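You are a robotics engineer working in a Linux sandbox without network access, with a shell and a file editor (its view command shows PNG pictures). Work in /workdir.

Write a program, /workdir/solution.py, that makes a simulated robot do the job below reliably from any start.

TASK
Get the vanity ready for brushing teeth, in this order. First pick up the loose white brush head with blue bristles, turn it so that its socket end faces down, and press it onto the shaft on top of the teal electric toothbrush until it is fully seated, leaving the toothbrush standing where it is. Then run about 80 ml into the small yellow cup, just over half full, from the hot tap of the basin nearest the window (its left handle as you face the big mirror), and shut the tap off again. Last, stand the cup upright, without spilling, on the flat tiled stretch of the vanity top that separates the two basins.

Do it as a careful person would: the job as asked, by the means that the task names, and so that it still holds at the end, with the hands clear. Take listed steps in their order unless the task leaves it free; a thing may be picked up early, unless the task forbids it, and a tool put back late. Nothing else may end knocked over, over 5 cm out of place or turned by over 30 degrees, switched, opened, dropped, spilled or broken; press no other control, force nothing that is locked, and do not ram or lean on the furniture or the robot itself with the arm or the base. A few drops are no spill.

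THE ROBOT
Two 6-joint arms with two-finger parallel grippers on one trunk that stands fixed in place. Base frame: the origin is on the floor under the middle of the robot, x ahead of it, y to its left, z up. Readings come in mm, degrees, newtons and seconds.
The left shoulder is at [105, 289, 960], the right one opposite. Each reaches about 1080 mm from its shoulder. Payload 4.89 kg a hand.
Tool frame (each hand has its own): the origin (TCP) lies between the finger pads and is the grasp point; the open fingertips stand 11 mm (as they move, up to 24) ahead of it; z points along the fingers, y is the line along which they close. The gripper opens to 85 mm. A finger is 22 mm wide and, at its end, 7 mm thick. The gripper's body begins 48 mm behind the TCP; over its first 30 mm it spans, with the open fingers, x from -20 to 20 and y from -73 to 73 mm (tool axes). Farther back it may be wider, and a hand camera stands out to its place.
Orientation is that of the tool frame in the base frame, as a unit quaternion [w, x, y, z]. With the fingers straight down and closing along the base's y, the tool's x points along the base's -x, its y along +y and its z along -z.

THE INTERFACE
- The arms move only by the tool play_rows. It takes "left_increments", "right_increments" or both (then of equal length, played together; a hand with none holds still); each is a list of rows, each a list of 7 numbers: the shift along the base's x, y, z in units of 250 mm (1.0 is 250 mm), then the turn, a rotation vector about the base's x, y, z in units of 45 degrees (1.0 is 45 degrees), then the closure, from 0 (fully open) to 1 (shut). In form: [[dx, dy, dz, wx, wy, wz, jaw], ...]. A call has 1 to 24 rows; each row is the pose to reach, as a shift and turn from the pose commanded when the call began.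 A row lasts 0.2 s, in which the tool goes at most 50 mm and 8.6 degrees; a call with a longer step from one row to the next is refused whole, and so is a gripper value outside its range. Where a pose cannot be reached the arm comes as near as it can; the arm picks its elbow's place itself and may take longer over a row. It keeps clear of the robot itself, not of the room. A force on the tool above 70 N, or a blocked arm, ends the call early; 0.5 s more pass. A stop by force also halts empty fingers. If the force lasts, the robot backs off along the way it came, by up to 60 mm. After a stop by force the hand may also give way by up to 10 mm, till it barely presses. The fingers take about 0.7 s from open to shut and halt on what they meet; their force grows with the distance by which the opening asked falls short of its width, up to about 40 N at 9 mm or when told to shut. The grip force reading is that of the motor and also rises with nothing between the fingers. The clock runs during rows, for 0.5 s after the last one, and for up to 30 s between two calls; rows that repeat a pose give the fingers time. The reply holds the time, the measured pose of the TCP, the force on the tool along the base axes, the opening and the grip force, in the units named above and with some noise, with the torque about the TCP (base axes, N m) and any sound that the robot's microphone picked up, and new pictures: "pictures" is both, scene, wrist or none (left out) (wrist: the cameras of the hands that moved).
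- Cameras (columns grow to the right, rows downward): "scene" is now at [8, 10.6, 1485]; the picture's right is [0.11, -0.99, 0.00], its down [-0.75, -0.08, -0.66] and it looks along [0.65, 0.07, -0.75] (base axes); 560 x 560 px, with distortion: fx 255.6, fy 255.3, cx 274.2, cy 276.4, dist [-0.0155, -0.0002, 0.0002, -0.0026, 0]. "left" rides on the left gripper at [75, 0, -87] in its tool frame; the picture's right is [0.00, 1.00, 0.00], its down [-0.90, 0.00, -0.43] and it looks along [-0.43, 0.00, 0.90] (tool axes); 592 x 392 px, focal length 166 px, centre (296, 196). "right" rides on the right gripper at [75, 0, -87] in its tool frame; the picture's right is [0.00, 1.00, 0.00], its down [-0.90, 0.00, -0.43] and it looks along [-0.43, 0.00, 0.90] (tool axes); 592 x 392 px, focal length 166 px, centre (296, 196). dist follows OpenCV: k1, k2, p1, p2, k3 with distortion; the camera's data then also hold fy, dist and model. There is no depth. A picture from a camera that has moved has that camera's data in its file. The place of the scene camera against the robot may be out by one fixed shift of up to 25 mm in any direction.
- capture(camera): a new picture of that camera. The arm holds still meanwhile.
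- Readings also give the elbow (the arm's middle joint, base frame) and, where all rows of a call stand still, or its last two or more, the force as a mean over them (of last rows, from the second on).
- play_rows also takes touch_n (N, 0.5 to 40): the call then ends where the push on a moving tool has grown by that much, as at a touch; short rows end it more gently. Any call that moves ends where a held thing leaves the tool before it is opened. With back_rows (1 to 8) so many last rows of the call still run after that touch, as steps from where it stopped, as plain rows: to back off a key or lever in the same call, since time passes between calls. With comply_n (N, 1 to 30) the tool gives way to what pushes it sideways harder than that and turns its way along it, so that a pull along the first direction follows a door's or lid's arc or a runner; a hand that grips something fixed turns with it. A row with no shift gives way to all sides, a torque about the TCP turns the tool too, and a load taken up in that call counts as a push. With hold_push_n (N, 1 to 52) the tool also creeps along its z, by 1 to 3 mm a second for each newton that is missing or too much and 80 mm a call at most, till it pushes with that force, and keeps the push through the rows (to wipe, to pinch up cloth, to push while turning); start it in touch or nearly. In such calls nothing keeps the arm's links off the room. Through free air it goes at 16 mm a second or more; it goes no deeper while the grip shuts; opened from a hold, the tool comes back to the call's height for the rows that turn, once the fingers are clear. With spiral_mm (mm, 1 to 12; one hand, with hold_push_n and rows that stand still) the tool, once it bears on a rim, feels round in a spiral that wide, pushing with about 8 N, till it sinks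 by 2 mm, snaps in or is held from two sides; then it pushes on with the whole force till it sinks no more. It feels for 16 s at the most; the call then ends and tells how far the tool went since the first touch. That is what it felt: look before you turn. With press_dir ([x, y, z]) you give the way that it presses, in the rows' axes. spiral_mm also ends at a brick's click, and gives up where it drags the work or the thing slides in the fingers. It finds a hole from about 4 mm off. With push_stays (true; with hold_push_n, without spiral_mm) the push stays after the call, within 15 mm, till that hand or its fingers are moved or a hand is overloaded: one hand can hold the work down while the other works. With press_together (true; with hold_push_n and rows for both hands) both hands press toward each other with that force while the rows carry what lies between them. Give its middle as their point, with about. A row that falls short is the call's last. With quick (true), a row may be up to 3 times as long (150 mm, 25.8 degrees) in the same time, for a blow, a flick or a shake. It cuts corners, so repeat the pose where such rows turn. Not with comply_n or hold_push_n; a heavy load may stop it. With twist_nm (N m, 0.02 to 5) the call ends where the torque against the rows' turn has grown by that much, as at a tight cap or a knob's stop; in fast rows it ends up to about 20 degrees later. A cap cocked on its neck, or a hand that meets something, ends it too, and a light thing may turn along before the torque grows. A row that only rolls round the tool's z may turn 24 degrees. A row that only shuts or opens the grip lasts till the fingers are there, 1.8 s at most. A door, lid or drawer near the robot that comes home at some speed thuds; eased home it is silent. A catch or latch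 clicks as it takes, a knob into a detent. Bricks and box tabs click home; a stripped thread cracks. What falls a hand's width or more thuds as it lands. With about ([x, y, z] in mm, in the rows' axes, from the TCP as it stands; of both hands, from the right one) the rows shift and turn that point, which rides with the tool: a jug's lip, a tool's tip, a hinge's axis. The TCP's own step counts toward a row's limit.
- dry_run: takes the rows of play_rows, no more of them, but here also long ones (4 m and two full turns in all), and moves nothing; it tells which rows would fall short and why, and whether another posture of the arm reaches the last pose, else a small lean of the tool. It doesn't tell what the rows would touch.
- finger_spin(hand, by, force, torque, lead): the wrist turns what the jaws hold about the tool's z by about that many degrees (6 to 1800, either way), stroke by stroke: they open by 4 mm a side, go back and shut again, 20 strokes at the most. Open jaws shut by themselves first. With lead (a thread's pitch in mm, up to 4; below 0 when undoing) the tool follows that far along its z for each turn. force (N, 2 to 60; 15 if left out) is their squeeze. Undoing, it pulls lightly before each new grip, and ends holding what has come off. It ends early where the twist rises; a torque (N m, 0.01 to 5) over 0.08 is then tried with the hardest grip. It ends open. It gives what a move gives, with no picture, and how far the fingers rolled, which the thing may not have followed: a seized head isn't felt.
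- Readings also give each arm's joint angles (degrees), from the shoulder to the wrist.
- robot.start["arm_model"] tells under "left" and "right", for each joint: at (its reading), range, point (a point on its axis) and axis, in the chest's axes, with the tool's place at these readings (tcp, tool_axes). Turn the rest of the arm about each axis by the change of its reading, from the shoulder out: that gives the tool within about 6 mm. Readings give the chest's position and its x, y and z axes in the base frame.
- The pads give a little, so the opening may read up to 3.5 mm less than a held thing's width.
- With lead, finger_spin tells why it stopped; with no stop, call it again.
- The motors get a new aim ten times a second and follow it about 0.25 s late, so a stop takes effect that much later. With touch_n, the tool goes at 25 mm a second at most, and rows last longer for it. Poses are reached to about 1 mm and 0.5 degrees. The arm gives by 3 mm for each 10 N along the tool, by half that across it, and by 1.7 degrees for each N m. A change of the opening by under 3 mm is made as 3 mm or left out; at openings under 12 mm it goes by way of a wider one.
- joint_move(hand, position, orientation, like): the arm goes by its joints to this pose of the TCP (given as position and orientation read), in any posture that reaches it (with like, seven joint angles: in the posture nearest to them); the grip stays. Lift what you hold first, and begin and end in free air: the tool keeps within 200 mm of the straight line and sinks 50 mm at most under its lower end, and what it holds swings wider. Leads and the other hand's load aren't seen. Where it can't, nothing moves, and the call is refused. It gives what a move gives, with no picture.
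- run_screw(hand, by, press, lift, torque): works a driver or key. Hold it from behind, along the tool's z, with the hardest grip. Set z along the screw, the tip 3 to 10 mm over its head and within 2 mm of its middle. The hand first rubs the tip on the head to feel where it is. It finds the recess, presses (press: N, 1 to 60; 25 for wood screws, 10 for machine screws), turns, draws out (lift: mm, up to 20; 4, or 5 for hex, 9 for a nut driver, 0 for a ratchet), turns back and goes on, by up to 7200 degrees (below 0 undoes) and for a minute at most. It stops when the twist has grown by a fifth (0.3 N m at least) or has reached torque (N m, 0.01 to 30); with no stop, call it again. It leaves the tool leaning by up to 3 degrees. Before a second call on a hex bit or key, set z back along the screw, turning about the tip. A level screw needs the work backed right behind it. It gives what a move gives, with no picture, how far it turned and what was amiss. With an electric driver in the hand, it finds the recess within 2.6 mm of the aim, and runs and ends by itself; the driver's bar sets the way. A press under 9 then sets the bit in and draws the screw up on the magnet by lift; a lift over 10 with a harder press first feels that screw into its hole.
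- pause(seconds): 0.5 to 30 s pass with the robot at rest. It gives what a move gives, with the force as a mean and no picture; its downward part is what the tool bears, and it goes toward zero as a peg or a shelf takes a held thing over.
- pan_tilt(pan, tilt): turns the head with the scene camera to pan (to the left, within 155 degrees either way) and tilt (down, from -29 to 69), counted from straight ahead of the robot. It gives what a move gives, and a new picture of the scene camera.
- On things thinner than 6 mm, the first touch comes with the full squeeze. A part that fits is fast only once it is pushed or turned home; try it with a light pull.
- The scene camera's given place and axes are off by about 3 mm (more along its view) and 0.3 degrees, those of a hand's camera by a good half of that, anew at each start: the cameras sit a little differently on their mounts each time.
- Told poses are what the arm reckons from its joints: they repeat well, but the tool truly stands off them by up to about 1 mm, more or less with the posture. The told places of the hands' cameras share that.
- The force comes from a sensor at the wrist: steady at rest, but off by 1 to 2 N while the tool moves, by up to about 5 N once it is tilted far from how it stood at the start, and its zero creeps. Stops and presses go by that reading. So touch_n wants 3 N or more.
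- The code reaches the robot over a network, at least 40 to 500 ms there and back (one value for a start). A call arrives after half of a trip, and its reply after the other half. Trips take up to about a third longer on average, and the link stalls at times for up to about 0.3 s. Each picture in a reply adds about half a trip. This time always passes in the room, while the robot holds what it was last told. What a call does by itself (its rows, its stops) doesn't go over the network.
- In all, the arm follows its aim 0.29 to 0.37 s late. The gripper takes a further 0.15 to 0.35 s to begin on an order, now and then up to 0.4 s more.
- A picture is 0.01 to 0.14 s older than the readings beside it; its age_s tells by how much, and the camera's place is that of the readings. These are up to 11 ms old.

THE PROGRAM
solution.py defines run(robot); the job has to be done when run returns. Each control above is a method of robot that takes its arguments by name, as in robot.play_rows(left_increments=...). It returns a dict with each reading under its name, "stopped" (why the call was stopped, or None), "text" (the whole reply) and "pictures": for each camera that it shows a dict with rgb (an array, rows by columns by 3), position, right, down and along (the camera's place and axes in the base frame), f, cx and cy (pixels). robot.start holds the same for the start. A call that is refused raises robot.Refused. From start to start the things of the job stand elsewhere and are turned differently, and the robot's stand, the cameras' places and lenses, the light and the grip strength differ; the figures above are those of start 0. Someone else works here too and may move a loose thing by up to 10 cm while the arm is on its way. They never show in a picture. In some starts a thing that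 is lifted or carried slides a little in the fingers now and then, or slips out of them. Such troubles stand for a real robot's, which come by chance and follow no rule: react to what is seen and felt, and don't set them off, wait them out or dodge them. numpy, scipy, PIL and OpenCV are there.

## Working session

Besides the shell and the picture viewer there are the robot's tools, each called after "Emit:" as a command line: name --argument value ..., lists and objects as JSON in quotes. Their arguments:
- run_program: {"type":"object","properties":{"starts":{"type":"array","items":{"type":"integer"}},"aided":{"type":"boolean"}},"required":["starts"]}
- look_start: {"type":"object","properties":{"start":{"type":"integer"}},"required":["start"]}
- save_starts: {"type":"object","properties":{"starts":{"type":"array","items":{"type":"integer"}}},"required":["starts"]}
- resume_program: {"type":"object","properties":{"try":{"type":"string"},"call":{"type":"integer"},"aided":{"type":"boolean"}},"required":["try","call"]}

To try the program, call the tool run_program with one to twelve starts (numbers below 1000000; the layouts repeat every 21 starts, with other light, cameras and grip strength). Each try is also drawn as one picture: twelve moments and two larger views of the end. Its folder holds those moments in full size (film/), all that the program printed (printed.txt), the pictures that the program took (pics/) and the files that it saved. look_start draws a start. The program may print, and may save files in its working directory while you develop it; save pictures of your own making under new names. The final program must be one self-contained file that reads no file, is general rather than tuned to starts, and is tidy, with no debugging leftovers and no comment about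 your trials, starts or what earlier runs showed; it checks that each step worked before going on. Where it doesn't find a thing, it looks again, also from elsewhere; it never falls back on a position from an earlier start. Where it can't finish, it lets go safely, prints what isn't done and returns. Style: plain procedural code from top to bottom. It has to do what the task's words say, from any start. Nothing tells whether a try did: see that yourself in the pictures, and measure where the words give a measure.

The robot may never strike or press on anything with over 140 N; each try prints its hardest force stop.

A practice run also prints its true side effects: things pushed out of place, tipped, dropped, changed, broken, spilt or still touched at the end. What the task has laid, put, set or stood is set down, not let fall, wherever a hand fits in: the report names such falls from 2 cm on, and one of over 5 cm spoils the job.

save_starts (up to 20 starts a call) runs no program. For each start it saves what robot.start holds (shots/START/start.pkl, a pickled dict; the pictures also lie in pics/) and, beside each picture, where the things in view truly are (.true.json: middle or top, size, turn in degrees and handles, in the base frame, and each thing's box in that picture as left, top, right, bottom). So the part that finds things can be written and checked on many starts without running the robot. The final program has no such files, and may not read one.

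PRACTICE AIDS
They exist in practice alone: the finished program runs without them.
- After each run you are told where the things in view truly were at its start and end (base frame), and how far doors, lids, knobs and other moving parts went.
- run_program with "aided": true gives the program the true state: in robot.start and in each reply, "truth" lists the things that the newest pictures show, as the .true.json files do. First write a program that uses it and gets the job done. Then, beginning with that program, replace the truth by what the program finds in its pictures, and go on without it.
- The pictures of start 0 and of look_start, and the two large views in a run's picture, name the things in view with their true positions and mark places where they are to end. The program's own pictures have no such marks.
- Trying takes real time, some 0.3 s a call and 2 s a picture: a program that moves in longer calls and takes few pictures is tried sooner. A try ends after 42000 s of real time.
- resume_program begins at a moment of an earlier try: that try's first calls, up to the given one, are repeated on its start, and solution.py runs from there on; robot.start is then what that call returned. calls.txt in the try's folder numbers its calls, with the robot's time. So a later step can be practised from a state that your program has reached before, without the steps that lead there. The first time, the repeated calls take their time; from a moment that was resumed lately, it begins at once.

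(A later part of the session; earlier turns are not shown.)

```bash
cd /workdir && cat src/b_move.py
```

```text
# ---------------------------------------------------------------- moving

def measured(hand):
    reply = state["reply"]
    w, x, y, z = reply[hand + "_orientation"]
    return np.array(reply[hand + "_position"], float), Rotation.from_quat([x, y, z, w]).as_matrix()


def begin(robot):
    state.clear()
    world.clear()
    state.update(robot=robot, reply=robot.start, load=None, load_name=None, head_on=False, seated=False,
                 tap_open=False, lever=None, lever_lag=0.0, trickle=TRICKLE, flow=None, filled=False)
    for hand in ("left", "right"):
        position, axes = measured(hand)
        heading = heading_of(axes[:, 1]) - 90
        pitch = np.degrees(np.arctan2(axes[:, 2] @ direction(heading), -axes[2, 2]))
        state[hand] = {"pose": pose_at(position, heading, pitch), "axes": axes,
                       "opening": FULL_OPENING, "camera_aside": 0.0}


def pose_of(hand):
    return state[hand]["pose"]


def width():
    return state["reply"]["left_gripper_width"]


def wait(seconds):
    state["reply"] = state["robot"].pause(seconds=seconds)


def between(start, goal, step=45.0, angle=8.0):
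    change = goal - start
    count = int(np.ceil(max(np.linalg.norm(change[:3]) / step, np.abs(change[3:]).sum() / angle, 1)))
    return [start + change * k / count for k in range(1, count + 1)]


def play(hand, poses, opening=None, touch=None):
    """Goes through the poses, one a row. Tells whether a touch of so many newtons ended the move."""
    arm = state[hand]
    if opening is not None:
        arm["opening"] = opening
    if not np.allclose(arm["axes"], tool_axes(arm["pose"]), atol=0.005):
        poses = [arm["pose"]] + poses
    for first in range(0, len(poses), 24):
        part = poses[first:first + 24]
        rows = [[*((pose - arm["pose"])[:3] / 250).tolist(),
                 *(Rotation.from_matrix(tool_axes(pose) @ arm["axes"].T).as_rotvec(degrees=True) / 45).tolist(),
                 1 - arm["opening"] / FULL_OPENING] for pose in part]
        guard = {} if touch is None else {"touch_n": touch}
        reply = state["reply"] = state["robot"].play_rows(**{hand + "_increments": rows}, **guard)
        position, axes = measured(hand)
        pose, stopped = part[-1], reply["stopped"]
        if not stopped and "out of reach" in reply["text"]:
            stopped = "the %s arm did not get where it should" % hand
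        if stopped:
            log('stop', hand, stopped[:150], position, reply[hand + '_force'])  # DEBUG
            path = [point for a, b in zip([arm["pose"]] + part, part) for point in between(a, b, 0.25, 0.5)]
            pose = min(path, key=lambda p: np.linalg.norm(p[:3] - position) + 50 * np.abs(tool_axes(p) - axes).max())
        touched = bool(stopped) and "as much as was asked" in stopped
        if stopped and not touched:
            arm.update(pose=np.r_[position, pose[3:]], axes=axes)
            raise Trouble(stopped)
        arm.update(pose=pose, axes=tool_axes(pose))
        if touched:
            return True
    return False


def move(hand, goal, step=45.0, opening=None, touch=None):
    """Goes straight to a pose near by."""
    start = pose_of(hand)
    goal = pose_at(goal[:3], start[3] + wrapped(goal[3] - start[3]), *goal[4:])
    return play(hand, between(start, goal, step), opening, touch)


def set_fingers(opening, hand="left"):
    play(hand, [pose_of(hand)] * 6, opening)


def steer(tool_point, place):
    """Brings a point of the left tool frame over a place, to a fraction of a millimetre."""
    for _ in range(10):
        position, axes = measured("left")
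        miss = (place - position - axes @ tool_point) * [1, 1, 0]
        log('   steer', miss)  # DEBUG
        if np.linalg.norm(miss) < 0.4:
            return
        move("left", shifted(pose_of("left"), 0.8 * miss))


# ---------------------------------------------------------------- keeping clear

def arm_frames(hand, angles):
    """The TCP, the tool's axes and each joint's point and axis at these joint angles."""
    start = state["robot"].start
    model = start["arm_model"][hand]
    rotation, shift = np.array(start["chest axes"], float).T, np.array(start["chest position"], float)
    points, axes = [], []
    for point, axis, at, angle in zip(np.array(model["point"]), np.array(model["axis"]), model["at"], angles):
        points.append(rotation @ point + shift)
        axes.append(rotation @ axis)
        rotation = rotation @ turn(axis, angle - at)
        shift = points[-1] - rotation @ point
    return (rotation @ model["tcp"] + shift, rotation @ np.transpose(model["tool_axes"]),
            np.array(points), np.array(axes))


def solve_arm(hand, pose, angles):
    """The joint angles near the given ones that reach a pose, or None."""
    free, wanted = np.greater(JOINT_HIGH, JOINT_LOW), tool_axes(pose)
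    low, high = np.minimum(JOINT_LOW, angles), np.maximum(JOINT_HIGH, angles)
    angles = np.array(angles, float)
    for _ in range(25):
        tcp, tool, points, axes = arm_frames(hand, angles)
        error = np.r_[pose[:3] - tcp, 300 * Rotation.from_matrix(wanted @ tool.T).as_rotvec()]
        if np.linalg.norm(error) < 1:
            return angles
        jacobian = np.c_[np.cross(axes, tcp - points), 300 * axes][free]
        change = np.degrees(np.linalg.solve(jacobian @ jacobian.T + 25 * np.eye(len(jacobian)), jacobian @ error))
        angles[free] += change * min(1, 15 / np.abs(change).max())
        angles = np.clip(angles, low, high)
    return None


def arm_balls(hand, angles, opening, load=None):
    """Balls (x, y, z, radius) that enclose the fingers with their load, and those of hand and forearm."""
    tcp, tool, points, _ = arm_frames(hand, angles)
    share = opening / FULL_OPENING
    tip, knuckle = 24 - 13 * share ** 2.5, 43 + 11 * share
    finger = np.array([[0, opening / 2 + 4, tip - 9, 11], [0, opening / 2 + 8, tip - 28, 14]])
    link = np.array([[0, knuckle * (0.6 + 0.35 * share), -35, 20], [0, knuckle, -60, 20], [0, knuckle - 4, -85, 22]])
    fingers = np.vstack([finger, finger * [1, -1, 1, 1]] + ([] if load is None else [load]))
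    body = np.vstack([link, link * [1, -1, 1, 1], [
        [0, 0, -68, 28], [0, 0, -105, 40], [0, 0, -140, 42], [0, 0, -185, 45], [0, 0, -242, 58],
        [-36, 0, -98, 24], [80, 0, -96, 27], [45, 0, -105, 20]]])
    fingers, body = (np.c_[tcp + balls[:, :3] @ tool.T, balls[:, 3]] for balls in (fingers, body))
    forearm = np.vstack([np.linspace(points[3], points[4], 6), points[5]])
    return fingers, np.vstack([body, np.c_[forearm, np.full(len(forearm), 60.0)]])


def obstacles(ignore=None):
    """What stands on the vanity, as upright columns (x, y, radius, top)."""
    xs, zs = np.array(SPOUT_PROFILE).T
    fixed = [[x * (BASIN_RADII[0] - 25), y * (BASIN_RADII[1] - 25), 25, BASIN_RIM] for x, y, _ in circle(1, 0, 48)]
    fixed += [[*patch, TOP + 32] for patch in HUNG_CLOTH]
    fixed += [[x, SPOUT_Y, 27, np.interp(x + 20, xs, zs)] for x in range(72, 200, 25)]
    fixed += [[HOT_PIVOT[0], HOT_PIVOT[1] + y, 28, LEVER_Z + 2] for y in (0, 25, 50)]
    fixed += [[COLD_PIVOT[0], COLD_PIVOT[1] - y, 28, LEVER_Z + 2] for y in (0, 25, 50)]
    if state["tap_open"]:
        fixed.append([STREAM_X, SPOUT_Y, 4, zs[0]])
    fixed = np.array(fixed, float)
    columns = [np.c_[from_vanity(fixed[:, :3])[:, :2], fixed[:, 2:]], world.get("clutter", np.zeros((0, 4)))]
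    if "brush" in world and ignore != "brush":
        top = SEATED_TOP + 8 if state["head_on"] and state["load_name"] != "head" else SHAFT_TIP
        columns.append([[*world["brush"][:2], BRUSH_OUTLINE[0][1], top]])
    if "cup" in world and "cup" not in (ignore, state["load_name"]):
        x, y, z, _, pitch, _ = backed_off(world["cup"], -CUP_HEIGHT / 2)
        columns.append([[x, y, CUP_OUTLINE[-1][1] + 12 * abs(np.sin(np.radians(pitch))), z + CUP_HEIGHT / 2]])
    return np.vstack(columns)


def over_ground(points):
    """How far points lie clear of the top, the basin's rim and its bowl."""
    x, y, z = to_vanity(points).T
    level = np.where(np.hypot(x / BASIN_RADII[0], y / BASIN_RADII[1]) < 1, BASIN_RIM, TOP)
    spread = np.hypot((x - BOWL_X) / BOWL_RADII[0], y / BOWL_RADII[1])
    inside = BOWL_RADII[0] * (1 - np.hypot(spread, (level - z).clip(0) / BOWL_RADII[2]))
    return np.where(spread < 1, np.hypot(inside.clip(0), (z - level).clip(0)) + inside.clip(None, 0), z - level)


def other_arm(hand, pose=None):
    """The balls of the other arm, as it stands or at a pose; None where it can't reach that."""
    other = "right" if hand == "left" else "left"
    angles = state["reply"][other + "_joint angles"] if pose is None else reach(other, pose)
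    return None if angles is None else np.vstack(arm_balls(other, angles, state[other]["opening"]))


def reach(hand, pose):
    """The joint angles that an arm would have at a pose, or None."""
    angles = np.array(state["reply"][hand + "_joint angles"], float)
    angles[-1] = np.clip(angles[-1] + pose[3] - pose_of(hand)[3], JOINT_LOW[-1], JOINT_HIGH[-1])
    return solve_arm(hand, pose, angles)


def arm_gap(fingers, body, columns, other, hover):
    """The least gap round an arm's balls. Fingers and load have room enough at hover over the ground."""
    balls = np.vstack([fingers, body])
    aside = np.linalg.norm(balls[:, None, :2] - columns[:, :2], axis=2) - columns[:, 2]
    above = balls[:, None, 2] - columns[:, 3]
    to_columns = np.hypot(aside.clip(0), above.clip(0)) + np.maximum(aside, above).clip(None, 0)
    to_other = np.linalg.norm(balls[:, None, :3] - other[:, :3], axis=2) - other[:, 3]
    x, y, _ = to_vanity(balls[:, :3]).T
    to_ground = over_ground(balls[:, :3]) - balls[:, 3]
    to_ground[:len(fingers)] = MARGIN + 2 * (to_ground[:len(fingers)] - hover)
    return min(to_ground.min(), (np.c_[to_columns, to_other, MIRROR_X - x, WALL_Y - y].min(1) - balls[:, 3]).min())


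def clearance(hand, poses, opening, load=None, ignore=None, other_pose=None):
    """The least gap between the arm and anything else over these poses; -inf where it can't reach."""
    columns, other, angles, least = obstacles(ignore), other_arm(hand, other_pose), None, np.inf
    for pose in poses:
        angles = reach(hand, pose) if angles is None else solve_arm(hand, pose, angles)
        if angles is None or other is None:
            return -np.inf
        least = min(least, arm_gap(*arm_balls(hand, angles, opening, load), columns, other, -5.0))
    return least


def roomiest(options, gap_of, enough=MARGIN):
    """The first option that leaves enough room, else the one that leaves the most; None if none fits."""
    best, best_gap = None, -3.0
    for option in options:
        gap = gap_of(option)
        if gap > best_gap + 1:
            best, best_gap = option, gap
        if gap >= enough:
            break
    log('   room', round(best_gap, 1))  # DEBUG
    return best


def find_way(hand, goal, opening, load):
    """The corners of a short way to a pose that keeps clear of everything, and low with a load."""
    start, columns, other = pose_of(hand), obstacles(), other_arm(hand)
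    ends = [min(clearance(hand, [pose], opening, load), MARGIN) for pose in (start, goal)]
    if load is None and clearance(hand, between(start, goal, 20), opening) >= min(ends) - 1 > MARGIN / 2:
        return [start, goal]
    low = min(start[2], goal[2])
    line = [at_height(pose, low) for pose in [start] + between(start, goal, 20)]
    side, rise = 20 * direction(heading_of(goal - start) + 90), 12.0 if load is not None else 24.0
    first, last = (0, 0, round((start[2] - low) / rise)), (len(line) - 1, 0, round((goal[2] - low) / rise))
    queue, ways = [(0.0, 0.0, first, None, tuple(state["reply"][hand + "_joint angles"]))], {}
    while queue and len(ways) < 6000:
        _, cost, node, before, angles = heapq.heappop(queue)
        if node in ways:
            continue
        pose = shifted(line[node[0]], node[1] * side + node[2] * rise * UP)
        ways[node] = ways.get(before, []) + [pose]
        if node == last:
            log('   way', len(ways), len(ways[node]), round(cost), np.round(ends), max(p[2] for p in ways[node]).round())  # DEBUG
            return [start] + ways[node][1:-1] + [goal]
        angles = solve_arm(hand, pose, angles)
        if angles is None:
            continue
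        away = np.linalg.norm(np.subtract([first, last], node) * [20, 20, rise], axis=1)
        lack = min(MARGIN, *(ends + away / 4)) - arm_gap(*arm_balls(hand, angles, opening, load), columns, other, 12.0)
        if lack > 12 and before is not None:
            continue
        cost += 10 * np.clip(lack, 0, 12) + (0 if load is None else 0.1 * min(node[2] * rise, 60))
        for step in itertools.product((0, 1), (-1, 0, 1), (-1, 0, 1)):
            ahead = tuple(np.add(node, step).tolist())
            if ahead not in ways and ahead[0] <= last[0] and abs(ahead[1]) <= 12 and 0 <= ahead[2] * rise <= 1360 - low:
                length, rest = np.linalg.norm(np.array([step, np.subtract(last, ahead)]) * [20, 20, rise], axis=1)
                heapq.heappush(queue, (cost + length + 1.3 * rest, cost + length, ahead, node, tuple(angles)))
    raise Trouble("there is no way for the %s arm" % hand)


def travel(hand, goal, opening=None):
    """Goes to a pose, round or over whatever is in the way."""
    load = state["load"] if hand == "left" else None
    corners = find_way(hand, goal, max(state[hand]["opening"], opening or 0), load)
    play(hand, [pose for a, b in zip(corners, corners[1:]) for pose in between(a, b)], opening)
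```

```bash
cd /workdir && cat src/c_vision.py
```

```text
# ---------------------------------------------------------------- pictures

def prepared(picture):
    """A picture with its colour cast taken out, its log brightness and its camera."""
    rgb = np.asarray(picture["rgb"], np.float32)
    grey = (rgb.min(2) > 0.7 * rgb.max(2)) & (rgb.min(2) > 40) & (rgb.max(2) < 250)
    if grey.sum() > 1000:
        cast = rgb[grey].mean(0)
        rgb = rgb * (cast.mean() / cast)
    return {"rgb": rgb, "light": np.log(rgb.mean(2) + 10), "f": picture["f"],
            "centre": np.array([picture["cx"], picture["cy"]], float),
            "position": np.array(picture["position"], float),
            "axes": np.array([picture["right"], picture["down"], picture["along"]], float)}


def project(view, points):
    local = (points - view["position"]) @ view["axes"].T
    return view["centre"] + view["f"] * local[..., :2] / np.maximum(local[..., 2:], 1.0)


def onto_level(view, pixel, z):
    ray = np.r_[(pixel - view["centre"]) / view["f"], 1.0] @ view["axes"]
    return view["position"] + ray * (z - view["position"][2]) / min(ray[2], -0.05)


def sample(view, image, points):
    """The image's values where these points of the room appear; NaN outside the picture."""
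    pixels = project(view, points).astype(np.float32).reshape(-1, points.shape[-2], 2)
    values = cv2.remap(np.asarray(image, np.float32), pixels, None, cv2.INTER_LINEAR,
                       borderMode=cv2.BORDER_CONSTANT, borderValue=(np.nan,) * 3)
    return values.reshape(points.shape[:-1] + image.shape[2:])


def contrast(view, bright, dark):
    """How far each point of one set is brighter than its partner, from -1 to 1."""
    step = sample(view, view["light"], bright) - sample(view, view["light"], dark)
    return np.nan_to_num(np.tanh(step / 0.2))


def colour_mask(view, name):
    rgb = cv2.GaussianBlur(view["rgb"], (0, 0), 0.6)
    hue, saturation, value = cv2.split(cv2.cvtColor(rgb, cv2.COLOR_RGB2HSV))
    low, high, least = {"orange": (10, 36, 0.3), "yellow": (37, 64, 0.42),
                        "teal": (140, 203, 0.28), "blue": (210, 250, 0.28)}[name]
    mask = ((hue > low) & (hue < high) & (saturation > least) & (saturation * value > 7)).astype(np.uint8)
    if name == "yellow":
        mask = cv2.morphologyEx(mask, cv2.MORPH_CLOSE, np.ones((7, 7)))
    return mask > 0


def blobs(mask, least_area):
    """The convex outline of each patch in the mask, largest first."""
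    count, labels, stats, _ = cv2.connectedComponentsWithStats(mask.astype(np.uint8))
    corners = np.array([[-0.4, 0], [0.4, 0], [0, -0.4], [0, 0.4]])
    outlines = []
    for label in 1 + np.argsort(-stats[1:, cv2.CC_STAT_AREA])[:12]:
        if stats[label, cv2.CC_STAT_AREA] >= least_area:
            pixels = np.argwhere(labels == label)[:, None, ::-1] + corners
            outlines.append(cv2.convexHull(pixels.reshape(-1, 2).astype(np.float32))[:, 0])
    return outlines


def middle_of(outline):
    moments = cv2.moments(outline)
    return np.array([moments["m10"], moments["m01"]]) / moments["m00"]


def overlap(view, outline, points):
    """Intersection over union of an outline in the picture and the silhouette of some points."""
    silhouette = cv2.convexHull(project(view, points).astype(np.float32))
    shared = cv2.intersectConvexConvex(outline, silhouette)[0]
    return shared / (cv2.contourArea(outline) + cv2.contourArea(silhouette) - shared)


def solid(outline):
    return np.vstack([circle(radius, height) for height, radius in outline])


# ---------------------------------------------------------------- finding the vanity

def basin_edges(gap):
    """Points just inside and just outside the basin's outline and the top's front edge."""
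    ring = circle(1.0, 0.0, 90)
    front = np.array([[FRONT_X, y, 0.0] for y in np.linspace(-450, 330, 30)])
    return [np.vstack([ring * [BASIN_RADII[0] + side, BASIN_RADII[1] + side, 0], front - [side, 0, 0]])
            + (TOP + 2) * UP for side in (-gap, gap)]


def lever_edges(pivot, angle, gap):
    """Points just outside and just inside a lever's plate, which reaches along +y at no angle."""
    sides = []
    for side in (gap, -gap):
        rim = [[x * (18 + side), y, 0] for x in (-1, 1) for y in np.linspace(18, 62, 10)]
        rim += [[18 + side, y, 0] for y in np.linspace(-12, 12, 6)]
        rim += [[x, 65 + side, 0] for x in np.linspace(-14, 14, 8)]
        sides.append(np.array(rim) @ turn(UP, angle).T + [*pivot, LEVER_Z])
    return sides


def faucet_edges(gap):
    """Points just outside and just inside the spout and the shut levers."""
    xs, zs = np.array(SPOUT_PROFILE).T
    hot, cold = lever_edges(HOT_PIVOT, 0, gap), lever_edges(COLD_PIVOT, 0, gap)
    sides = []
    for k, side in enumerate((gap, -gap)):
        spout = [[x, SPOUT_Y + y * (22 + side), np.interp(x, xs, zs)]
                 for y in (-1, 1) for x in np.linspace(90, 185, 12)]
        sides.append(np.vstack([spout, hot[k], cold[k] * [1, -1, 1] + [0, 2 * COLD_PIVOT[1], 0]]))
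    return sides


def edge_score(view, edges, frame):
    return contrast(view, *(from_vanity(side, frame) for side in edges)).mean()


def see_vanity(view):
    """The vanity's frame (x, y, yaw) from the basin's outline, or None."""
    under = onto_level(view, view["centre"], TOP)
    grid = np.mgrid[-240:241:6, -360:361:6, 0:1].reshape(3, -1).T + under * [1, 1, 0]
    tries = []
    for yaw in range(-12, 13, 3):
        bright, dark = (grid[:, None] + side @ turn(UP, yaw).T for side in basin_edges(5.0))
        place = grid[contrast(view, bright, dark).mean(1).argmax()]
        tries.append(climb(lambda frame: edge_score(view, basin_edges(3.5), frame),
                           np.r_[place[:2], yaw], (3, 3, 1)))
    frame, score = max(tries, key=lambda found: found[1])
    log('vanity', frame.round(1), round(score, 2), sorted(round(s, 2) for f, s in tries if np.abs(f - frame)[:2].max() > 15)[-1:])  # DEBUG
    return frame if score > 0.3 else None


def see_faucet(view):
    """The vanity's frame, set right by the spout and the levers, or None."""
    edges, yaw = faucet_edges(2.0), world["vanity"][2]
    places = world["vanity"][:2] + np.mgrid[-12:13:3, -12:13:3].reshape(2, -1).T

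    def score(place):
        return edge_score(view, edges, (*place, yaw))

    place, best = climb(score, max(places, key=score), (2, 2))
    log('faucet', place.round(1), round(best, 2))  # DEBUG
    return np.r_[place, yaw] if best > 0.3 else None


def see_lever(view):
    """How far the hot lever stands open, or None."""
    angles = np.arange(-6.0, 60.0, 0.5)
    scores = [edge_score(view, lever_edges(HOT_PIVOT, angle, 1.5), world["vanity"]) for angle in angles]
    log('lever', angles[np.argmax(scores)], round(max(scores), 2))  # DEBUG
    return angles[np.argmax(scores)] if max(scores) > 0.25 else None


def see_clutter(views):
    """Columns (x, y, radius, top) that enclose the wide, low cloth and the slim, tall bottle on the stretch."""
    grid = np.mgrid[FRONT_X + 30:MIRROR_X - 20:16, STRETCH_Y[0] - 48:STRETCH_Y[1]:16, TOP:TOP + CLOTH_HEIGHT:14]
    points = from_vanity(grid.reshape(3, -1, grid.shape[-1]).transpose(1, 2, 0))
    sightings, free = np.zeros(len(points)), np.zeros(points.shape[:2], bool)
    for view in views:
        orange = colour_mask(view, "orange").astype(np.uint8)
        for blob in blobs(colour_mask(view, "yellow"), 40):
            cv2.fillConvexPoly(orange, blob.round().astype(np.int32), 0)
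        orange = cv2.dilate(cv2.erode(orange, np.ones((5, 5))), np.ones((7, 7))) > 0
        bare = ~orange & ~colour_mask(view, "teal") & ~colour_mask(view, "yellow") & (view["rgb"].max(2) > 60)
        sightings += sample(view, orange, points)[:, 0] > 0.5
        free |= sample(view, bare, points) > 0.5
    heights = 14.0 * np.cumprod(~free, axis=1).sum(1) * (sightings > 1)
    _, patches, stats, _ = cv2.connectedComponentsWithStats(np.uint8(heights > 0).reshape(grid.shape[1:3]))
    cells = stats[patches.ravel(), cv2.CC_STAT_AREA]
    log('clutter', stats[1:, 4])  # DEBUG
    bottle = (cells > 7) & (cells < 40)
    return np.c_[points[:, 0, :2], np.where(bottle, 20, 12), TOP + np.where(bottle, BOTTLE_HEIGHT, heights)][heights > 0]


# ---------------------------------------------------------------- finding the things

def on_vanity(place):
    x, y, _ = to_vanity(place)
    return FRONT_X < x < MIRROR_X and STRETCH_Y[0] < y < WALL_Y


def see_standing(view, colour, outline):
    """Where the foot of a round thing stands upright on the top, or None."""
    points = solid(outline)
    for blob in blobs(colour_mask(view, colour), 40)[:4]:
        start = onto_level(view, middle_of(blob), TOP + outline[-1][0] * 0.55)
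        place, score = climb(lambda xy: overlap(view, blob, points + [*xy, TOP]), start[:2], (5, 5))
        if score > .5: log('  ', colour, place.round(1), round(score, 2))  # DEBUG
        if score > 0.8 and on_vanity([*place, TOP]):
            return np.r_[place, TOP]
    return None


def see_brush(view):
    return see_standing(view, "teal", BRUSH_OUTLINE)


def see_standing_cup(view):
    foot = see_standing(view, "yellow", CUP_OUTLINE)
    return None if foot is None else pose_at(foot + CUP_HEIGHT * UP)


def cup_points(cup):
    return cup[:3] + (CUP_HEIGHT * UP - solid(CUP_OUTLINE)) @ tool_axes(cup).T


def cup_outline(view, cup):
    """The yellow outline where the cup should appear, or None."""
    shares = [(overlap(view, blob, cup_points(cup)), blob) for blob in blobs(colour_mask(view, "yellow"), 40)]
    share, outline = max(shares, key=lambda found: found[0], default=(0.0, None))
    return outline if share > 0.05 else None


def fit_cup(sights, middle):
    """The cup's pose, standing or fallen, that best fits some pairs of view and outline, and how well."""
    def pose(values):
        return backed_off(pose_at(values[:3], *wrapped(values[3:])), CUP_HEIGHT / 2)

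    def score(values):
        points = cup_points(pose(values))
        return np.mean([overlap(view, outline, points) for view, outline in sights])

    fits = [climb(score, np.r_[middle, heading, pitch], (10, 10, 10, 30, 30))
            for heading in (-135, -45, 45, 135) for pitch in (20, 85, 160)]
    values, fit = max(fits, key=lambda found: found[1])
    log('   cup fit', len(sights), pose(values), round(fit, 3), sorted(round(f, 3) for v, f in fits if tool_axes(pose(v))[:, 2] @ tool_axes(pose(values))[:, 2] < .8)[-1:])  # DEBUG
    return pose(values), fit


def see_cup(view):
    """The cup's rough pose, standing or fallen, or None."""
    for blob in blobs(colour_mask(view, "yellow"), 40)[:4]:
        middle = onto_level(view, middle_of(blob), TOP + 20)
        if on_vanity(middle):
            cup, fit = fit_cup([(view, blob)], middle)
            if fit > 0.85 and on_vanity(cup[:3]) and abs(cup[2] - TOP) < 170:
                return cup
    return None


def see_cup_again(view, cup):
    """The cup's pose set right by a level shift, or None if it doesn't look as it did."""
    outline, points = cup_outline(view, cup), cup_points(cup)
    if outline is None:
        return None
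    shift, fit = climb(lambda xy: overlap(view, outline, points + [*xy, 0]), np.zeros(2), (5, 5))
    log('   cup again', shift, round(fit, 2))  # DEBUG
    return shifted(cup, [*shift, 0]) if fit > (0.85 if cup[4] == 0 else 0.78) else None


def see_head(view):
    """The lying head as (x, y of its socket end, heading toward the bristles), or None."""
    sides = []
    for side in (-2.0, 2.0):
        rim = [[x, y * (HEAD_RADIUS + side), 0] for x in np.linspace(3, 55, 14) for y in (-1, 1)]
        sides.append(np.array(rim + [[-side, y, 0] for y in np.linspace(-4, 4, 6)]))

    def score(lie):
        edges = contrast(view, *(side @ turn(UP, lie[2]).T + [*lie[:2], TOP + HEAD_RADIUS] for side in sides))
        one, other, end = edges[0:28:2].mean(), edges[1:28:2].mean(), edges[28:].mean()
        return (one + other + min(one, other) + end) / 4

    best, best_score = None, 0.4
    for blob in blobs(colour_mask(view, "blue"), 3):
        bristles = onto_level(view, middle_of(blob), TOP + HEAD_RADIUS)
        scale = np.linalg.norm(bristles - view["position"]) / view["f"]
        if not on_vanity(bristles) or cv2.contourArea(blob) * scale ** 2 > 800:
            continue
        lies = [np.r_[(bristles - turn(UP, heading) @ [HEAD_LENGTH - 5, aside, 0])[:2], heading]
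                for heading in range(-180, 180, 4) for aside in (-9, -6, -3, 0, 3, 6, 9)]
        lie, fit = climb(score, max(lies, key=score), (2, 2, 2))
        along, aside, _ = (bristles - [*lie[:2], 0]) @ turn(UP, lie[2])
        tube = sample(view, view["light"], sides[0] @ turn(UP, lie[2]).T + [*lie[:2], TOP + HEAD_RADIUS])
        white = np.median(tube) - np.median(view["light"][:int(view["centre"][1])])
        log('head', lie.round(1), round(fit, 2), round(along), round(aside), round(white, 2))  # DEBUG
        if fit > best_score and white > -0.15 and abs(along - HEAD_LENGTH + 5) < 8 and abs(aside) < 14:
            best, best_score = lie, fit
    return best


# ---------------------------------------------------------------- measuring

def edge_shifts(view, points, outward, slack, sign, teal=True):
    """For each point, how far outward a teal or black thing ends (sign 1) or begins (-1); NaN if nowhere."""
    steps = np.arange(-slack - 4, slack + 4, 0.1)
    strip = sample(view, cv2.GaussianBlur(view["rgb"], (0, 0), 0.6),
                   points[:, None] + steps[:, None] * outward[..., None, :])
    red, green, blue = cv2.split(cv2.GaussianBlur(np.nan_to_num(strip), (21, 1), 3))
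    slope = sign * np.gradient(red, steps, axis=1)
    colour = (green + blue) / 2 - red if teal else -red
    change = sign * (np.roll(colour, 25, axis=1) - np.roll(colour, -25, axis=1))
    strength = slope.clip(0) * change.clip(0) * (np.abs(steps) < slack)
    near = np.abs(steps - steps[strength.argmax(1), None]) < 2.5
    weight = (slope - (slope * near).max(1, keepdims=True) / 2).clip(0) * near + 1e-9
    peaks = strength.max(1)
    return np.where(peaks > max(50, 0.2 * np.percentile(peaks, 80)), weight @ steps / weight.sum(1), np.nan)


def side_shifts(view, axis, radii, across, slack, sign, teal=True):
    """How far the two edges of a round thing lie along across from where its axis would put them."""
    sides = np.repeat([-1, 1], len(axis))
    outward = np.outer(sides, across)
    points = np.tile(axis, (2, 1)) + np.tile(radii, 2)[:, None] * outward
    return (sides * edge_shifts(view, points, outward, slack, sign, teal)).reshape(2, -1)


def agreed(values, spread):
    """The mean of the largest group of like values, or None if that is under a third of them."""
    alike = np.abs(values[:, None] - values) < spread
    group = alike[alike.sum(1).argmax()]
    return values[group].mean() if group.mean() > 1 / 3 else None


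def sight_line(view, place):
    """Level unit vectors from the camera toward a place and across that."""
    along = direction(heading_of(place - view["position"]))
    return along, np.cross(along, UP)


def fingers_aside(view, hand):
    """How far along the tool's y the middle between the open fingers seems to lie, or None."""
    position, axes = measured(hand)
    axis = position + np.linspace([-11, 0, -20], [-11, 0, 6], 27) @ axes.T
    shifts = side_shifts(view, axis, np.full(len(axis), FULL_OPENING / 2), axes[:, 1], 6, -1, teal=False)
    return agreed(np.mean(shifts, axis=0), 0.5)


def brush_aside(view, foot, heights):
    """How far across the line of sight the toothbrush's axis lies from where it was thought, or None."""
    radii = np.interp(heights, *np.transpose(BRUSH_OUTLINE))
    shifts = side_shifts(view, foot + np.outer(heights, UP), radii, sight_line(view, foot)[1], 22, 1)
    log('   brush edges', np.nanmedian(shifts, axis=1), np.nanstd(np.mean(shifts, axis=0)).round(2), np.isnan(np.mean(shifts, axis=0)).sum())  # DEBUG
    return agreed(np.mean(shifts, axis=0), 0.5)


def head_before_brush(view, socket):
    """The held head against the teal body: (shift across the view, lean, shift up or None), or None."""
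    along, across = sight_line(view, socket)
    heights = np.arange(3.0, 21.0)
    shifts = side_shifts(view, socket + np.outer(heights, UP), np.full(len(heights), HEAD_RADIUS), across, 14, -1)
    lines = np.mgrid[-0.5:0.51:0.02, -14:14.1:0.25].reshape(2, -1).T
    misses = np.nan_to_num(shifts - (lines[:, :1] * heights + lines[:, 1:])[:, None], nan=99.0)
    on_line = np.abs(misses[np.exp(-misses ** 2 / 1.3).sum((1, 2)).argmax()]) < 1.2
    log('   head edges', on_line.sum(1), [np.median(s[g]).round(2) for s, g in zip(shifts, on_line) if g.any()])  # DEBUG
    if on_line.sum(1).max() < 0.7 * len(heights):
        return None
    sides, rows = np.nonzero(on_line & (on_line.sum(1, keepdims=True) > 5))
    slope, *asides = np.linalg.lstsq(np.c_[heights[rows], sides[:, None] == np.unique(sides)],
                                     shifts[sides, rows], rcond=None)[0]
    aside = np.mean(asides)
    rim = socket - HEAD_RADIUS * along + np.outer(aside + np.linspace(-2.5, 2.5, 7), across)
    end = agreed(edge_shifts(view, rim, -UP, 14, -1), 1.5)
    return aside, np.degrees(np.arctan(slope)), None if end is None else -end


def cup_in_hand(view):
    """The place of the held cup's foot and its axes, which lean if it has slid in the fingers."""
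    outlines = blobs(colour_mask(view, "yellow"), 1500)
    if not outlines:
        raise Trouble("the cup is not in the hand")
    points = solid(CUP_OUTLINE) - CUP_HEIGHT * UP

    def score(values):
        lean = np.r_[values[3:], 0.0]
        return overlap(view, outlines[0], values[:3] + points @ turn(lean, 1).T) - np.linalg.norm(lean) / 500

    values = np.r_[measured("left")[0], 0.0, 0.0]
    for _ in range(3):
        values, fit = climb(score, values, (4, 4, 4, 8, 8))
    log('   cup in hand', values[:3] - measured("left")[0], values[3:], round(fit, 3))  # DEBUG
    if fit < 0.85 or np.linalg.norm(values[3:]) > 28:
        raise Trouble("the cup does not hang upright in the hand")
    axes = turn([*values[3:], 0.0], 1)
    return values[:3] - CUP_HEIGHT * axes[:, 2], axes


def water_in_cup(view):
    """The millilitres in the held cup, by the water line on its far wall; None while that is too low to be seen."""
    foot, axes = cup_in_hand(view)
    camera = (view["position"] - foot) @ axes
    away = heading_of(-camera)
    heights, radii = np.transpose(CUP_OUTLINE)
    levels = np.arange(15.0, CUP_HEIGHT - 2, 0.25)
    inner = np.interp(levels, heights, radii) - CUP_WALL
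    far_side = np.array([direction(away + angle) for angle in np.linspace(-24, 24, 17)])
    wall = inner[:, None, None] * far_side + levels[:, None, None] * UP
    at_rim = wall + (CUP_HEIGHT - wall[..., 2:]) / (camera[2] - wall[..., 2:]) * (camera - wall)
    shown = np.linalg.norm(at_rim[..., :2], axis=2) < radii[-1] - CUP_WALL - 3
    saturation = sample(view, cv2.cvtColor(view["rgb"] + 4, cv2.COLOR_RGB2HSV)[..., 1], foot + wall @ axes.T)
    rows = np.flatnonzero(shown.sum(1) >= 5)
    yellow = np.array([np.median(saturation[row, shown[row]]) for row in rows])
    log('   wall', levels[rows][0], (100 * yellow[:64:4]).astype(int))  # DEBUG
    wet = yellow[:56].argmin()
    if yellow[wet] > 0.5:
        return None
    line = wet + np.cumsum(min(0.58, (yellow[wet] + 0.72) / 2) - yellow[wet:]).argmax()
    level = wall[rows[line], len(far_side) // 2] @ axes[2] / axes[2, 2]
    low, high = np.interp([CUP_BOTTOM, level], heights, radii) - CUP_WALL
    log('   level', level)  # DEBUG
    return np.pi / 3000 * (level - CUP_BOTTOM) * (low * low + low * high + high * high)
```

```bash
cd /workdir && sed -n 1,360p src/d_steps.py
```

```text
# ---------------------------------------------------------------- looking about

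def look(hand="left"):
    """Takes a picture with a hand's camera, and notes where it shows the toothbrush and the cup."""
    view = prepared(state["robot"].capture(camera=hand)["pictures"][hand])
    view["position"] -= state[hand]["camera_aside"] * measured(hand)[1][:, 1]
    if "vanity" in world:
        found = {"brush": see_brush(view), "cup": see_standing_cup(view)}
        view["found"] = {name: place for name, place in found.items() if place is not None}
        world.update(view["found"])
    return view


def right_rest():
    """Out of the left arm's way, with the right camera on the stretch."""
    return pose_at(RIGHT_REST, 35, 25)


def survey_vanity():
    """Finds the vanity and what stands on it, and centres the left camera by its fingers."""
    move("right", at_height(pose_of("right"), RIGHT_REST[2]))
    move("right", right_rest())
    for place in FIRST_LOOKS:
        move("left", pose_at(place), opening=FULL_OPENING)
        views = [look()]
        frame = see_vanity(views[0])
        if frame is not None:
            break
    else:
        raise Trouble("the basin was not found")
    world["vanity"] = frame
    asides = [fingers_aside(views[0], "left")]
    for place, heading, pitch in STRETCH_LOOKS[:2]:
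        move("left", vanity_pose(place, heading, pitch))
        views.append(look())
        asides.append(fingers_aside(views[-1], "left"))
    log('fingers', asides)  # DEBUG
    state["left"]["camera_aside"] = np.median([aside for aside in asides if aside is not None] or [0.0])
    world["clutter"] = see_clutter(views + [look("right")])


def search(name, see):
    """Looks for a thing from one place after another, beginning near where it was last."""
    looks = [vanity_pose(*spot) for spot in STRETCH_LOOKS]
    if name in world:
        looks.sort(key=lambda pose: np.linalg.norm(pose[:2] - world[name][:2]))
    for pose in looks:
        if clearance("left", [pose], FULL_OPENING) > 5:
            travel("left", pose, FULL_OPENING)
            found = see(look())
            if found is not None:
                world[name] = found
                return found
    raise Trouble("the %s was not found" % name)


# ---------------------------------------------------------------- holding

def take_hold(name, opening, least, most, balls):
    set_fingers(opening)
    log('   grip', name, width(), state['reply']['left_finger_force'])  # DEBUG
    if not least < width() < most:
        raise Trouble("the fingers did not close on the " + name)
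    state.update(load_name=name, load=balls, load_width=width())


def holds(name):
    if state["load_name"] and abs(width() - state["load_width"]) > 5:
        world[state["load_name"]] = at_height(pose_of("left"), TOP)
        state.update(load_name=None, load=None)
    return state["load_name"] == name


def lift(height):
    name = state["load_name"]
    move("left", shifted(pose_of("left"), height * UP), step=5)
    if not holds(name):
        raise Trouble("the %s did not come along" % name)


def let_go(opening):
    state.update(load_name=None, load=None)
    set_fingers(opening)


def put_down(grasp, opening):
    """Carries the load to where the hand would have this pose, lowers it onto the top, lets go and draws back."""
    travel("left", shifted(grasp, 15 * UP))
    if not move("left", shifted(grasp, -18 * UP), step=2.5, touch=4):
        raise Trouble("the %s did not meet the top" % state["load_name"])
    log('   set down', pose_of('left')[2] - grasp[2])  # DEBUG
    let_go(opening)
    move("left", backed_off(pose_of("left"), 30), step=8)
    move("left", backed_off(grasp, 90), step=25)


def free_places(near):
    """Places on the flat top where a thing may be put for a while, nearest first."""
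    places = from_vanity([[*place, TOP] for place in PARKING_PLACES + GOAL_PLACES])
    return sorted(places, key=lambda place: np.linalg.norm((place - near[:3])[:2]))


def all_headings(near):
    return sorted(range(-150, 151, 30), key=lambda heading: abs(heading - near))


def draw_clear():
    """Backs the left hand away from whatever it was at, keeping a load that it still has."""
    if not holds("cup") and (not holds("head") or state["seated"]):
        let_go(min(FULL_OPENING, width() + 30))
        move("left", backed_off(pose_of("left"), 40), step=10)
    move("left", shifted(pose_of("left"), 30 * UP), step=10, touch=10)


def persist(step, tries=8):
    """Does a step, and after trouble draws the left hand clear and does it again."""
    for _ in range(tries):
        try:
            return step()
        except Trouble as trouble:
            print("Trouble:", trouble)
        with contextlib.suppress(Trouble):
            draw_clear()
    raise Trouble("the trouble lasts")


# ---------------------------------------------------------------- taking the cup

def cup_grasp(cup, slant=CUP_SLANT):
    """The hand's pose on the cup: at its rim, or lower on it the more the fingers come from its bottom."""
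    return backed_off(cup, -np.interp(abs(slant), (50, 130), (0, 50))) + [0, 0, 0, 0, slant, 0]


def cup_balls(slant):
    cup = pose_at(np.zeros(3))
    grasp = cup_grasp(cup, slant)
    return np.c_[(np.outer([16, 46], -UP) - grasp[:3]) @ tool_axes(grasp), [34, 27]]


def room_at_cup(cup, slant=CUP_SLANT):
    """The gap round the open hand at a cup with this pose, and on its way to and from it."""
    grasp = cup_grasp(cup, slant)
    return min(clearance("left", [backed_off(grasp, back) for back in (90, 45, 0)], FULL_OPENING, None, "cup"),
               clearance("left", [shifted(grasp, z * UP) for z in (10, 30)], 66.0, cup_balls(slant), "cup"))


def upright_poses(rim):
    """The poses that an upright cup may be given, one for each heading that the hand may come from."""
    headings = (-20, -35, -5, -50, 10, -65, -80, 25, -95, 40, -110, 55, 70)
    return [pose_at(rim, heading + world["vanity"][2]) for heading in headings]


def locate_cup():
    """The cup's pose, standing or fallen, from pictures taken on three sides of it."""
    cup, sights = search("cup", see_cup), []
    middle = backed_off(cup, -CUP_HEIGHT / 2)[:3]
    for offset in ((-110, -130, 0), (-190, 0, -30), (-110, 130, 0), (-110, 0, 60), (-200, -130, 0), (-200, 130, 0)):
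        pose = pose_placing(CAMERA_MOUNT, np.r_[middle[:2], TOP + 270] + offset, 0, 20)
        if len(sights) < 3 and clearance("left", [pose], FULL_OPENING) > 10:
            travel("left", pose, FULL_OPENING)
            view = look()
            outline = cup_outline(view, cup)
            if outline is not None and fit_cup([(view, outline)], middle)[1] > 0.88:
                sights.append((view, outline))
    if len(sights) > 1:
        cup, fit = fit_cup(sights, middle)
        if fit > 0.83:
            world["cup"] = cup
            return cup
    raise Trouble("the cup is not seen well enough")


def take_cup(cup, slant=CUP_SLANT):
    """Closes in on the cup, looking twice on the way, grips it and lifts it a little."""
    travel("left", backed_off(cup_grasp(cup, slant), 90), FULL_OPENING)
    for back in (90, 35):
        move("left", backed_off(cup_grasp(cup, slant), back), step=20)
        before, cup = cup, see_cup_again(look(), cup)
        if cup is None or np.linalg.norm(cup - before) > 20:
            raise Trouble("the cup is no longer where it was")
    move("left", backed_off(cup_grasp(cup, slant), 30))
    if move("left", cup_grasp(cup, slant), step=4, touch=5):
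        raise Trouble("a finger met the cup")
    take_hold("cup", 50.0 if slant == CUP_SLANT else 36.0, 44, 69, cup_balls(slant))
    state["slant"] = slant
    lift(15)


def pick_cup():
    cup = roomiest(upright_poses(world["cup"][:3]), room_at_cup)
    if cup is None:
        raise Trouble("there is no room for the hand at the cup")
    take_cup(cup)


def put_cup(options):
    """Sets the held cup down in the first of these poses that has room."""
    def gap_of(cup):
        return min(room_at_cup(cup, slant) for slant in (state["slant"], np.copysign(35, state["slant"])))

    cup = roomiest(options, gap_of)
    if cup is None:
        raise Trouble("there is no room to set the cup down")
    put_down(cup_grasp(cup, state["slant"]), FULL_OPENING)
    world["cup"] = cup


def stand_cup(places):
    """Stands the held cup on one of these places of the vanity's frame, and makes sure that it stands."""
    put_cup([cup for place in places for cup in upright_poses(from_vanity([*place, TOP + CUP_HEIGHT]))])
    cup = world["cup"]
    seen = see_cup_again(look(), cup)
    if seen is None or np.linalg.norm(seen - cup) > 20:
        raise Trouble("the cup is not seen standing where it was set down")


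def rest_cup():
    """Stands the cup down near the hand, or where its hold doesn't allow that, lays it ready for a better one."""
    slant, hand = state["slant"], pose_of("left")
    rests = ((0.0, CUP_HEIGHT), (-np.copysign(CUP_LYING, slant), CUP_OUTLINE[-1][1]))
    put_cup([pose_at(place + height * UP, heading, pitch) for pitch, height in rests if abs(slant + pitch) < 88
             for place in free_places(hand) for heading in all_headings(hand[3])])


def ready_cup():
    """Finds the cup, and moves it till it stands on the flat top with room for the hand."""
    for _ in range(5):
        cup = locate_cup()
        x, y, _ = to_vanity(cup[:3])
        aspects = [cup, pose_at(cup[:3], wrapped(cup[3] + 180), -cup[4])]
        if abs(cup[4]) < 17:
            aspects = upright_poses(cup[:3])
            if np.hypot(x / BASIN_RADII[0], y / BASIN_RADII[1]) > 1 and max(map(room_at_cup, aspects)) > 3:
                world["cup"] = pose_at([*cup[:2], TOP + CUP_HEIGHT])
                return
        elif abs(cup[4]) > 163:
            aspects = [pose_at(cup[:3], heading, -180) for heading in all_headings(0)]
        options = [(aspect, pitch - aspect[4]) for aspect in aspects for pitch in range(-60, 61, 15)]
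        options = sorted((option for option in options if abs(option[1]) < 140), key=lambda option: abs(abs(option[1]) - 40))
        hold = roomiest(options, lambda option: room_at_cup(*option), 12.0)
        if hold is None:
            raise Trouble("there is no room for the hand at the cup")
        log('   cup hold', *hold)  # DEBUG
        take_cup(*hold)
        rest_cup()
    raise Trouble("the cup does not come to stand")


# ---------------------------------------------------------------- the brush head

def head_grasp(lie, hold):
    """The pose at which the shut fingertips would just meet the top, astride the lying head."""
    distance, flip, pitch = hold
    grip = np.r_[lie[:2], TOP + HEAD_RADIUS] + distance * direction(lie[2])
    lean = np.radians(abs(pitch))
    depth = 24 - (HEAD_RADIUS - 11 * np.sin(lean)) / np.cos(lean)
    return pose_placing([0, 0, depth], grip, wrapped(lie[2] + flip), pitch)


def room_at_head(lie, hold, load=None):
    return clearance("left", [shifted(head_grasp(lie, hold), z * UP) for z in (100, 50, 0)], 36.0, load)


def clear_cup_from(lie):
    """Parks the cup if it is what keeps the hand from the head."""
    if "cup" not in world or np.linalg.norm(world["cup"][:2] - lie[:2]) > 180:
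        raise Trouble("there is no room for the hand at the head")
    ready_cup()
    pick_cup()
    stand_cup([place for place in PARKING_PLACES + GOAL_PLACES
               if np.linalg.norm(from_vanity([*place, 0])[:2] - lie[:2]) > 200])


def take_head(lie, hold):
    """Closes in on the head, looking twice on the way, grips it and notes its socket in the tool frame."""
    travel("left", shifted(head_grasp(lie, hold), 100 * UP), 36.0)
    for height in (100, 35):
        move("left", shifted(head_grasp(lie, hold), height * UP), step=20)
        before, lie = lie, see_head(look())
        if lie is None or np.abs(wrapped(lie - before)).max() > 15:
            raise Trouble("the head is no longer where it was")
    grasp = head_grasp(lie, hold)
    move("left", shifted(grasp, 22 * UP), step=10, opening=32.0)
    if not move("left", shifted(grasp, -5 * UP), step=2.5, touch=4) or pose_of("left")[2] > grasp[2] + 5:
        raise Trouble("the fingers did not meet the top beside the head")
    log('   touched', pose_of('left')[2] - grasp[2], measured('left')[0][2] - grasp[2])  # DEBUG
    move("left", shifted(pose_of("left"), 1.2 * UP))
    set_fingers(0.0)
    if width() > 16.5:   # a finger has caught the bristles
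        set_fingers(32.0)
        move("left", shifted(pose_of("left"), -5 * direction(lie[2])))
    axes = measured("left")[1]
    socket = (np.r_[lie[:2], TOP + HEAD_RADIUS] - shifted(grasp, UP)[:3]) @ axes * [1, 0, 1]
    along = direction(lie[2]) @ axes
    take_hold("head", 0.0, 10.5, 16.5, np.array([[*(socket + t * along), 9] for t in range(7, 70, 14)]))
    state.update(socket=socket, hold=hold, upright=90.0 + hold[2])
    lift(20)


def rest_head():
    """Lays the held head down near the hand, where there is room to take it up for fitting."""
    hold, hand = state["hold"], pose_of("left")
    lies = [np.r_[place[:2] - HEAD_LENGTH / 2 * direction(heading)[:2], heading]
            for place in free_places(hand) for heading in (0, -45, 45, -90, 90)]
    lie = roomiest(lies, lambda lie: min(room_at_head(lie, hold, state["load"]), room_at_head(lie, FITTING_HOLDS[0])))
    if lie is None:
        raise Trouble("there is no room to lay the head down")
    put_down(head_grasp(lie, hold), 36.0)
    world["head"] = lie


def pick_head():
    """Takes the head off the top with a hold that suits the fitting, making room for that if need be."""
    travel("right", right_rest(), FULL_OPENING)
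    for _ in range(4):
        lie = search("head", see_head)
        hold = roomiest(FITTING_HOLDS + OTHER_HOLDS, lambda hold: room_at_head(lie, hold), 4.0)
        log('   head hold', lie, hold)  # DEBUG
        if hold is None:
            clear_cup_from(lie)
            continue
        take_head(lie, hold)
        if hold in FITTING_HOLDS:
            return
        rest_head()
    raise Trouble("the head can't be taken as it lies")


def holding_head(place, heading):
    return pose_placing(state["socket"], place, heading, state["upright"])


def socket_place():
    position, axes = measured("left")
    return position + axes @ state["socket"]


def raise_over_shaft(step):
    rise = SHAFT_TIP + 8 - socket_place()[2]
    move("left", at_height(pose_of("left"), measured("left")[0][2] + rise), step)


def watch_pose(foot, watch):
    return pose_placing(CAMERA_MOUNT, foot - 240 * direction(watch) + 275 * UP, watch, 50)


def showing_place(foot, sight):
    """Where, for the watching camera, the socket stands out against the teal body below its white button."""
    return foot - 60 * sight + 102 * UP


def waiting_place(foot, sight):
    """Where the held head leaves the watching camera a view of the whole toothbrush."""
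    return showing_place(foot, sight) + 50 * UP - 35 * np.cross(sight, UP)


def plan_fitting(foot):
    """The headings of the holding and the watching hand."""
    def gap_of(headings):
        watcher, sight, tip = watch_pose(foot, headings[1]), direction(headings[1]), np.r_[foot[:2], SHAFT_TIP]
```

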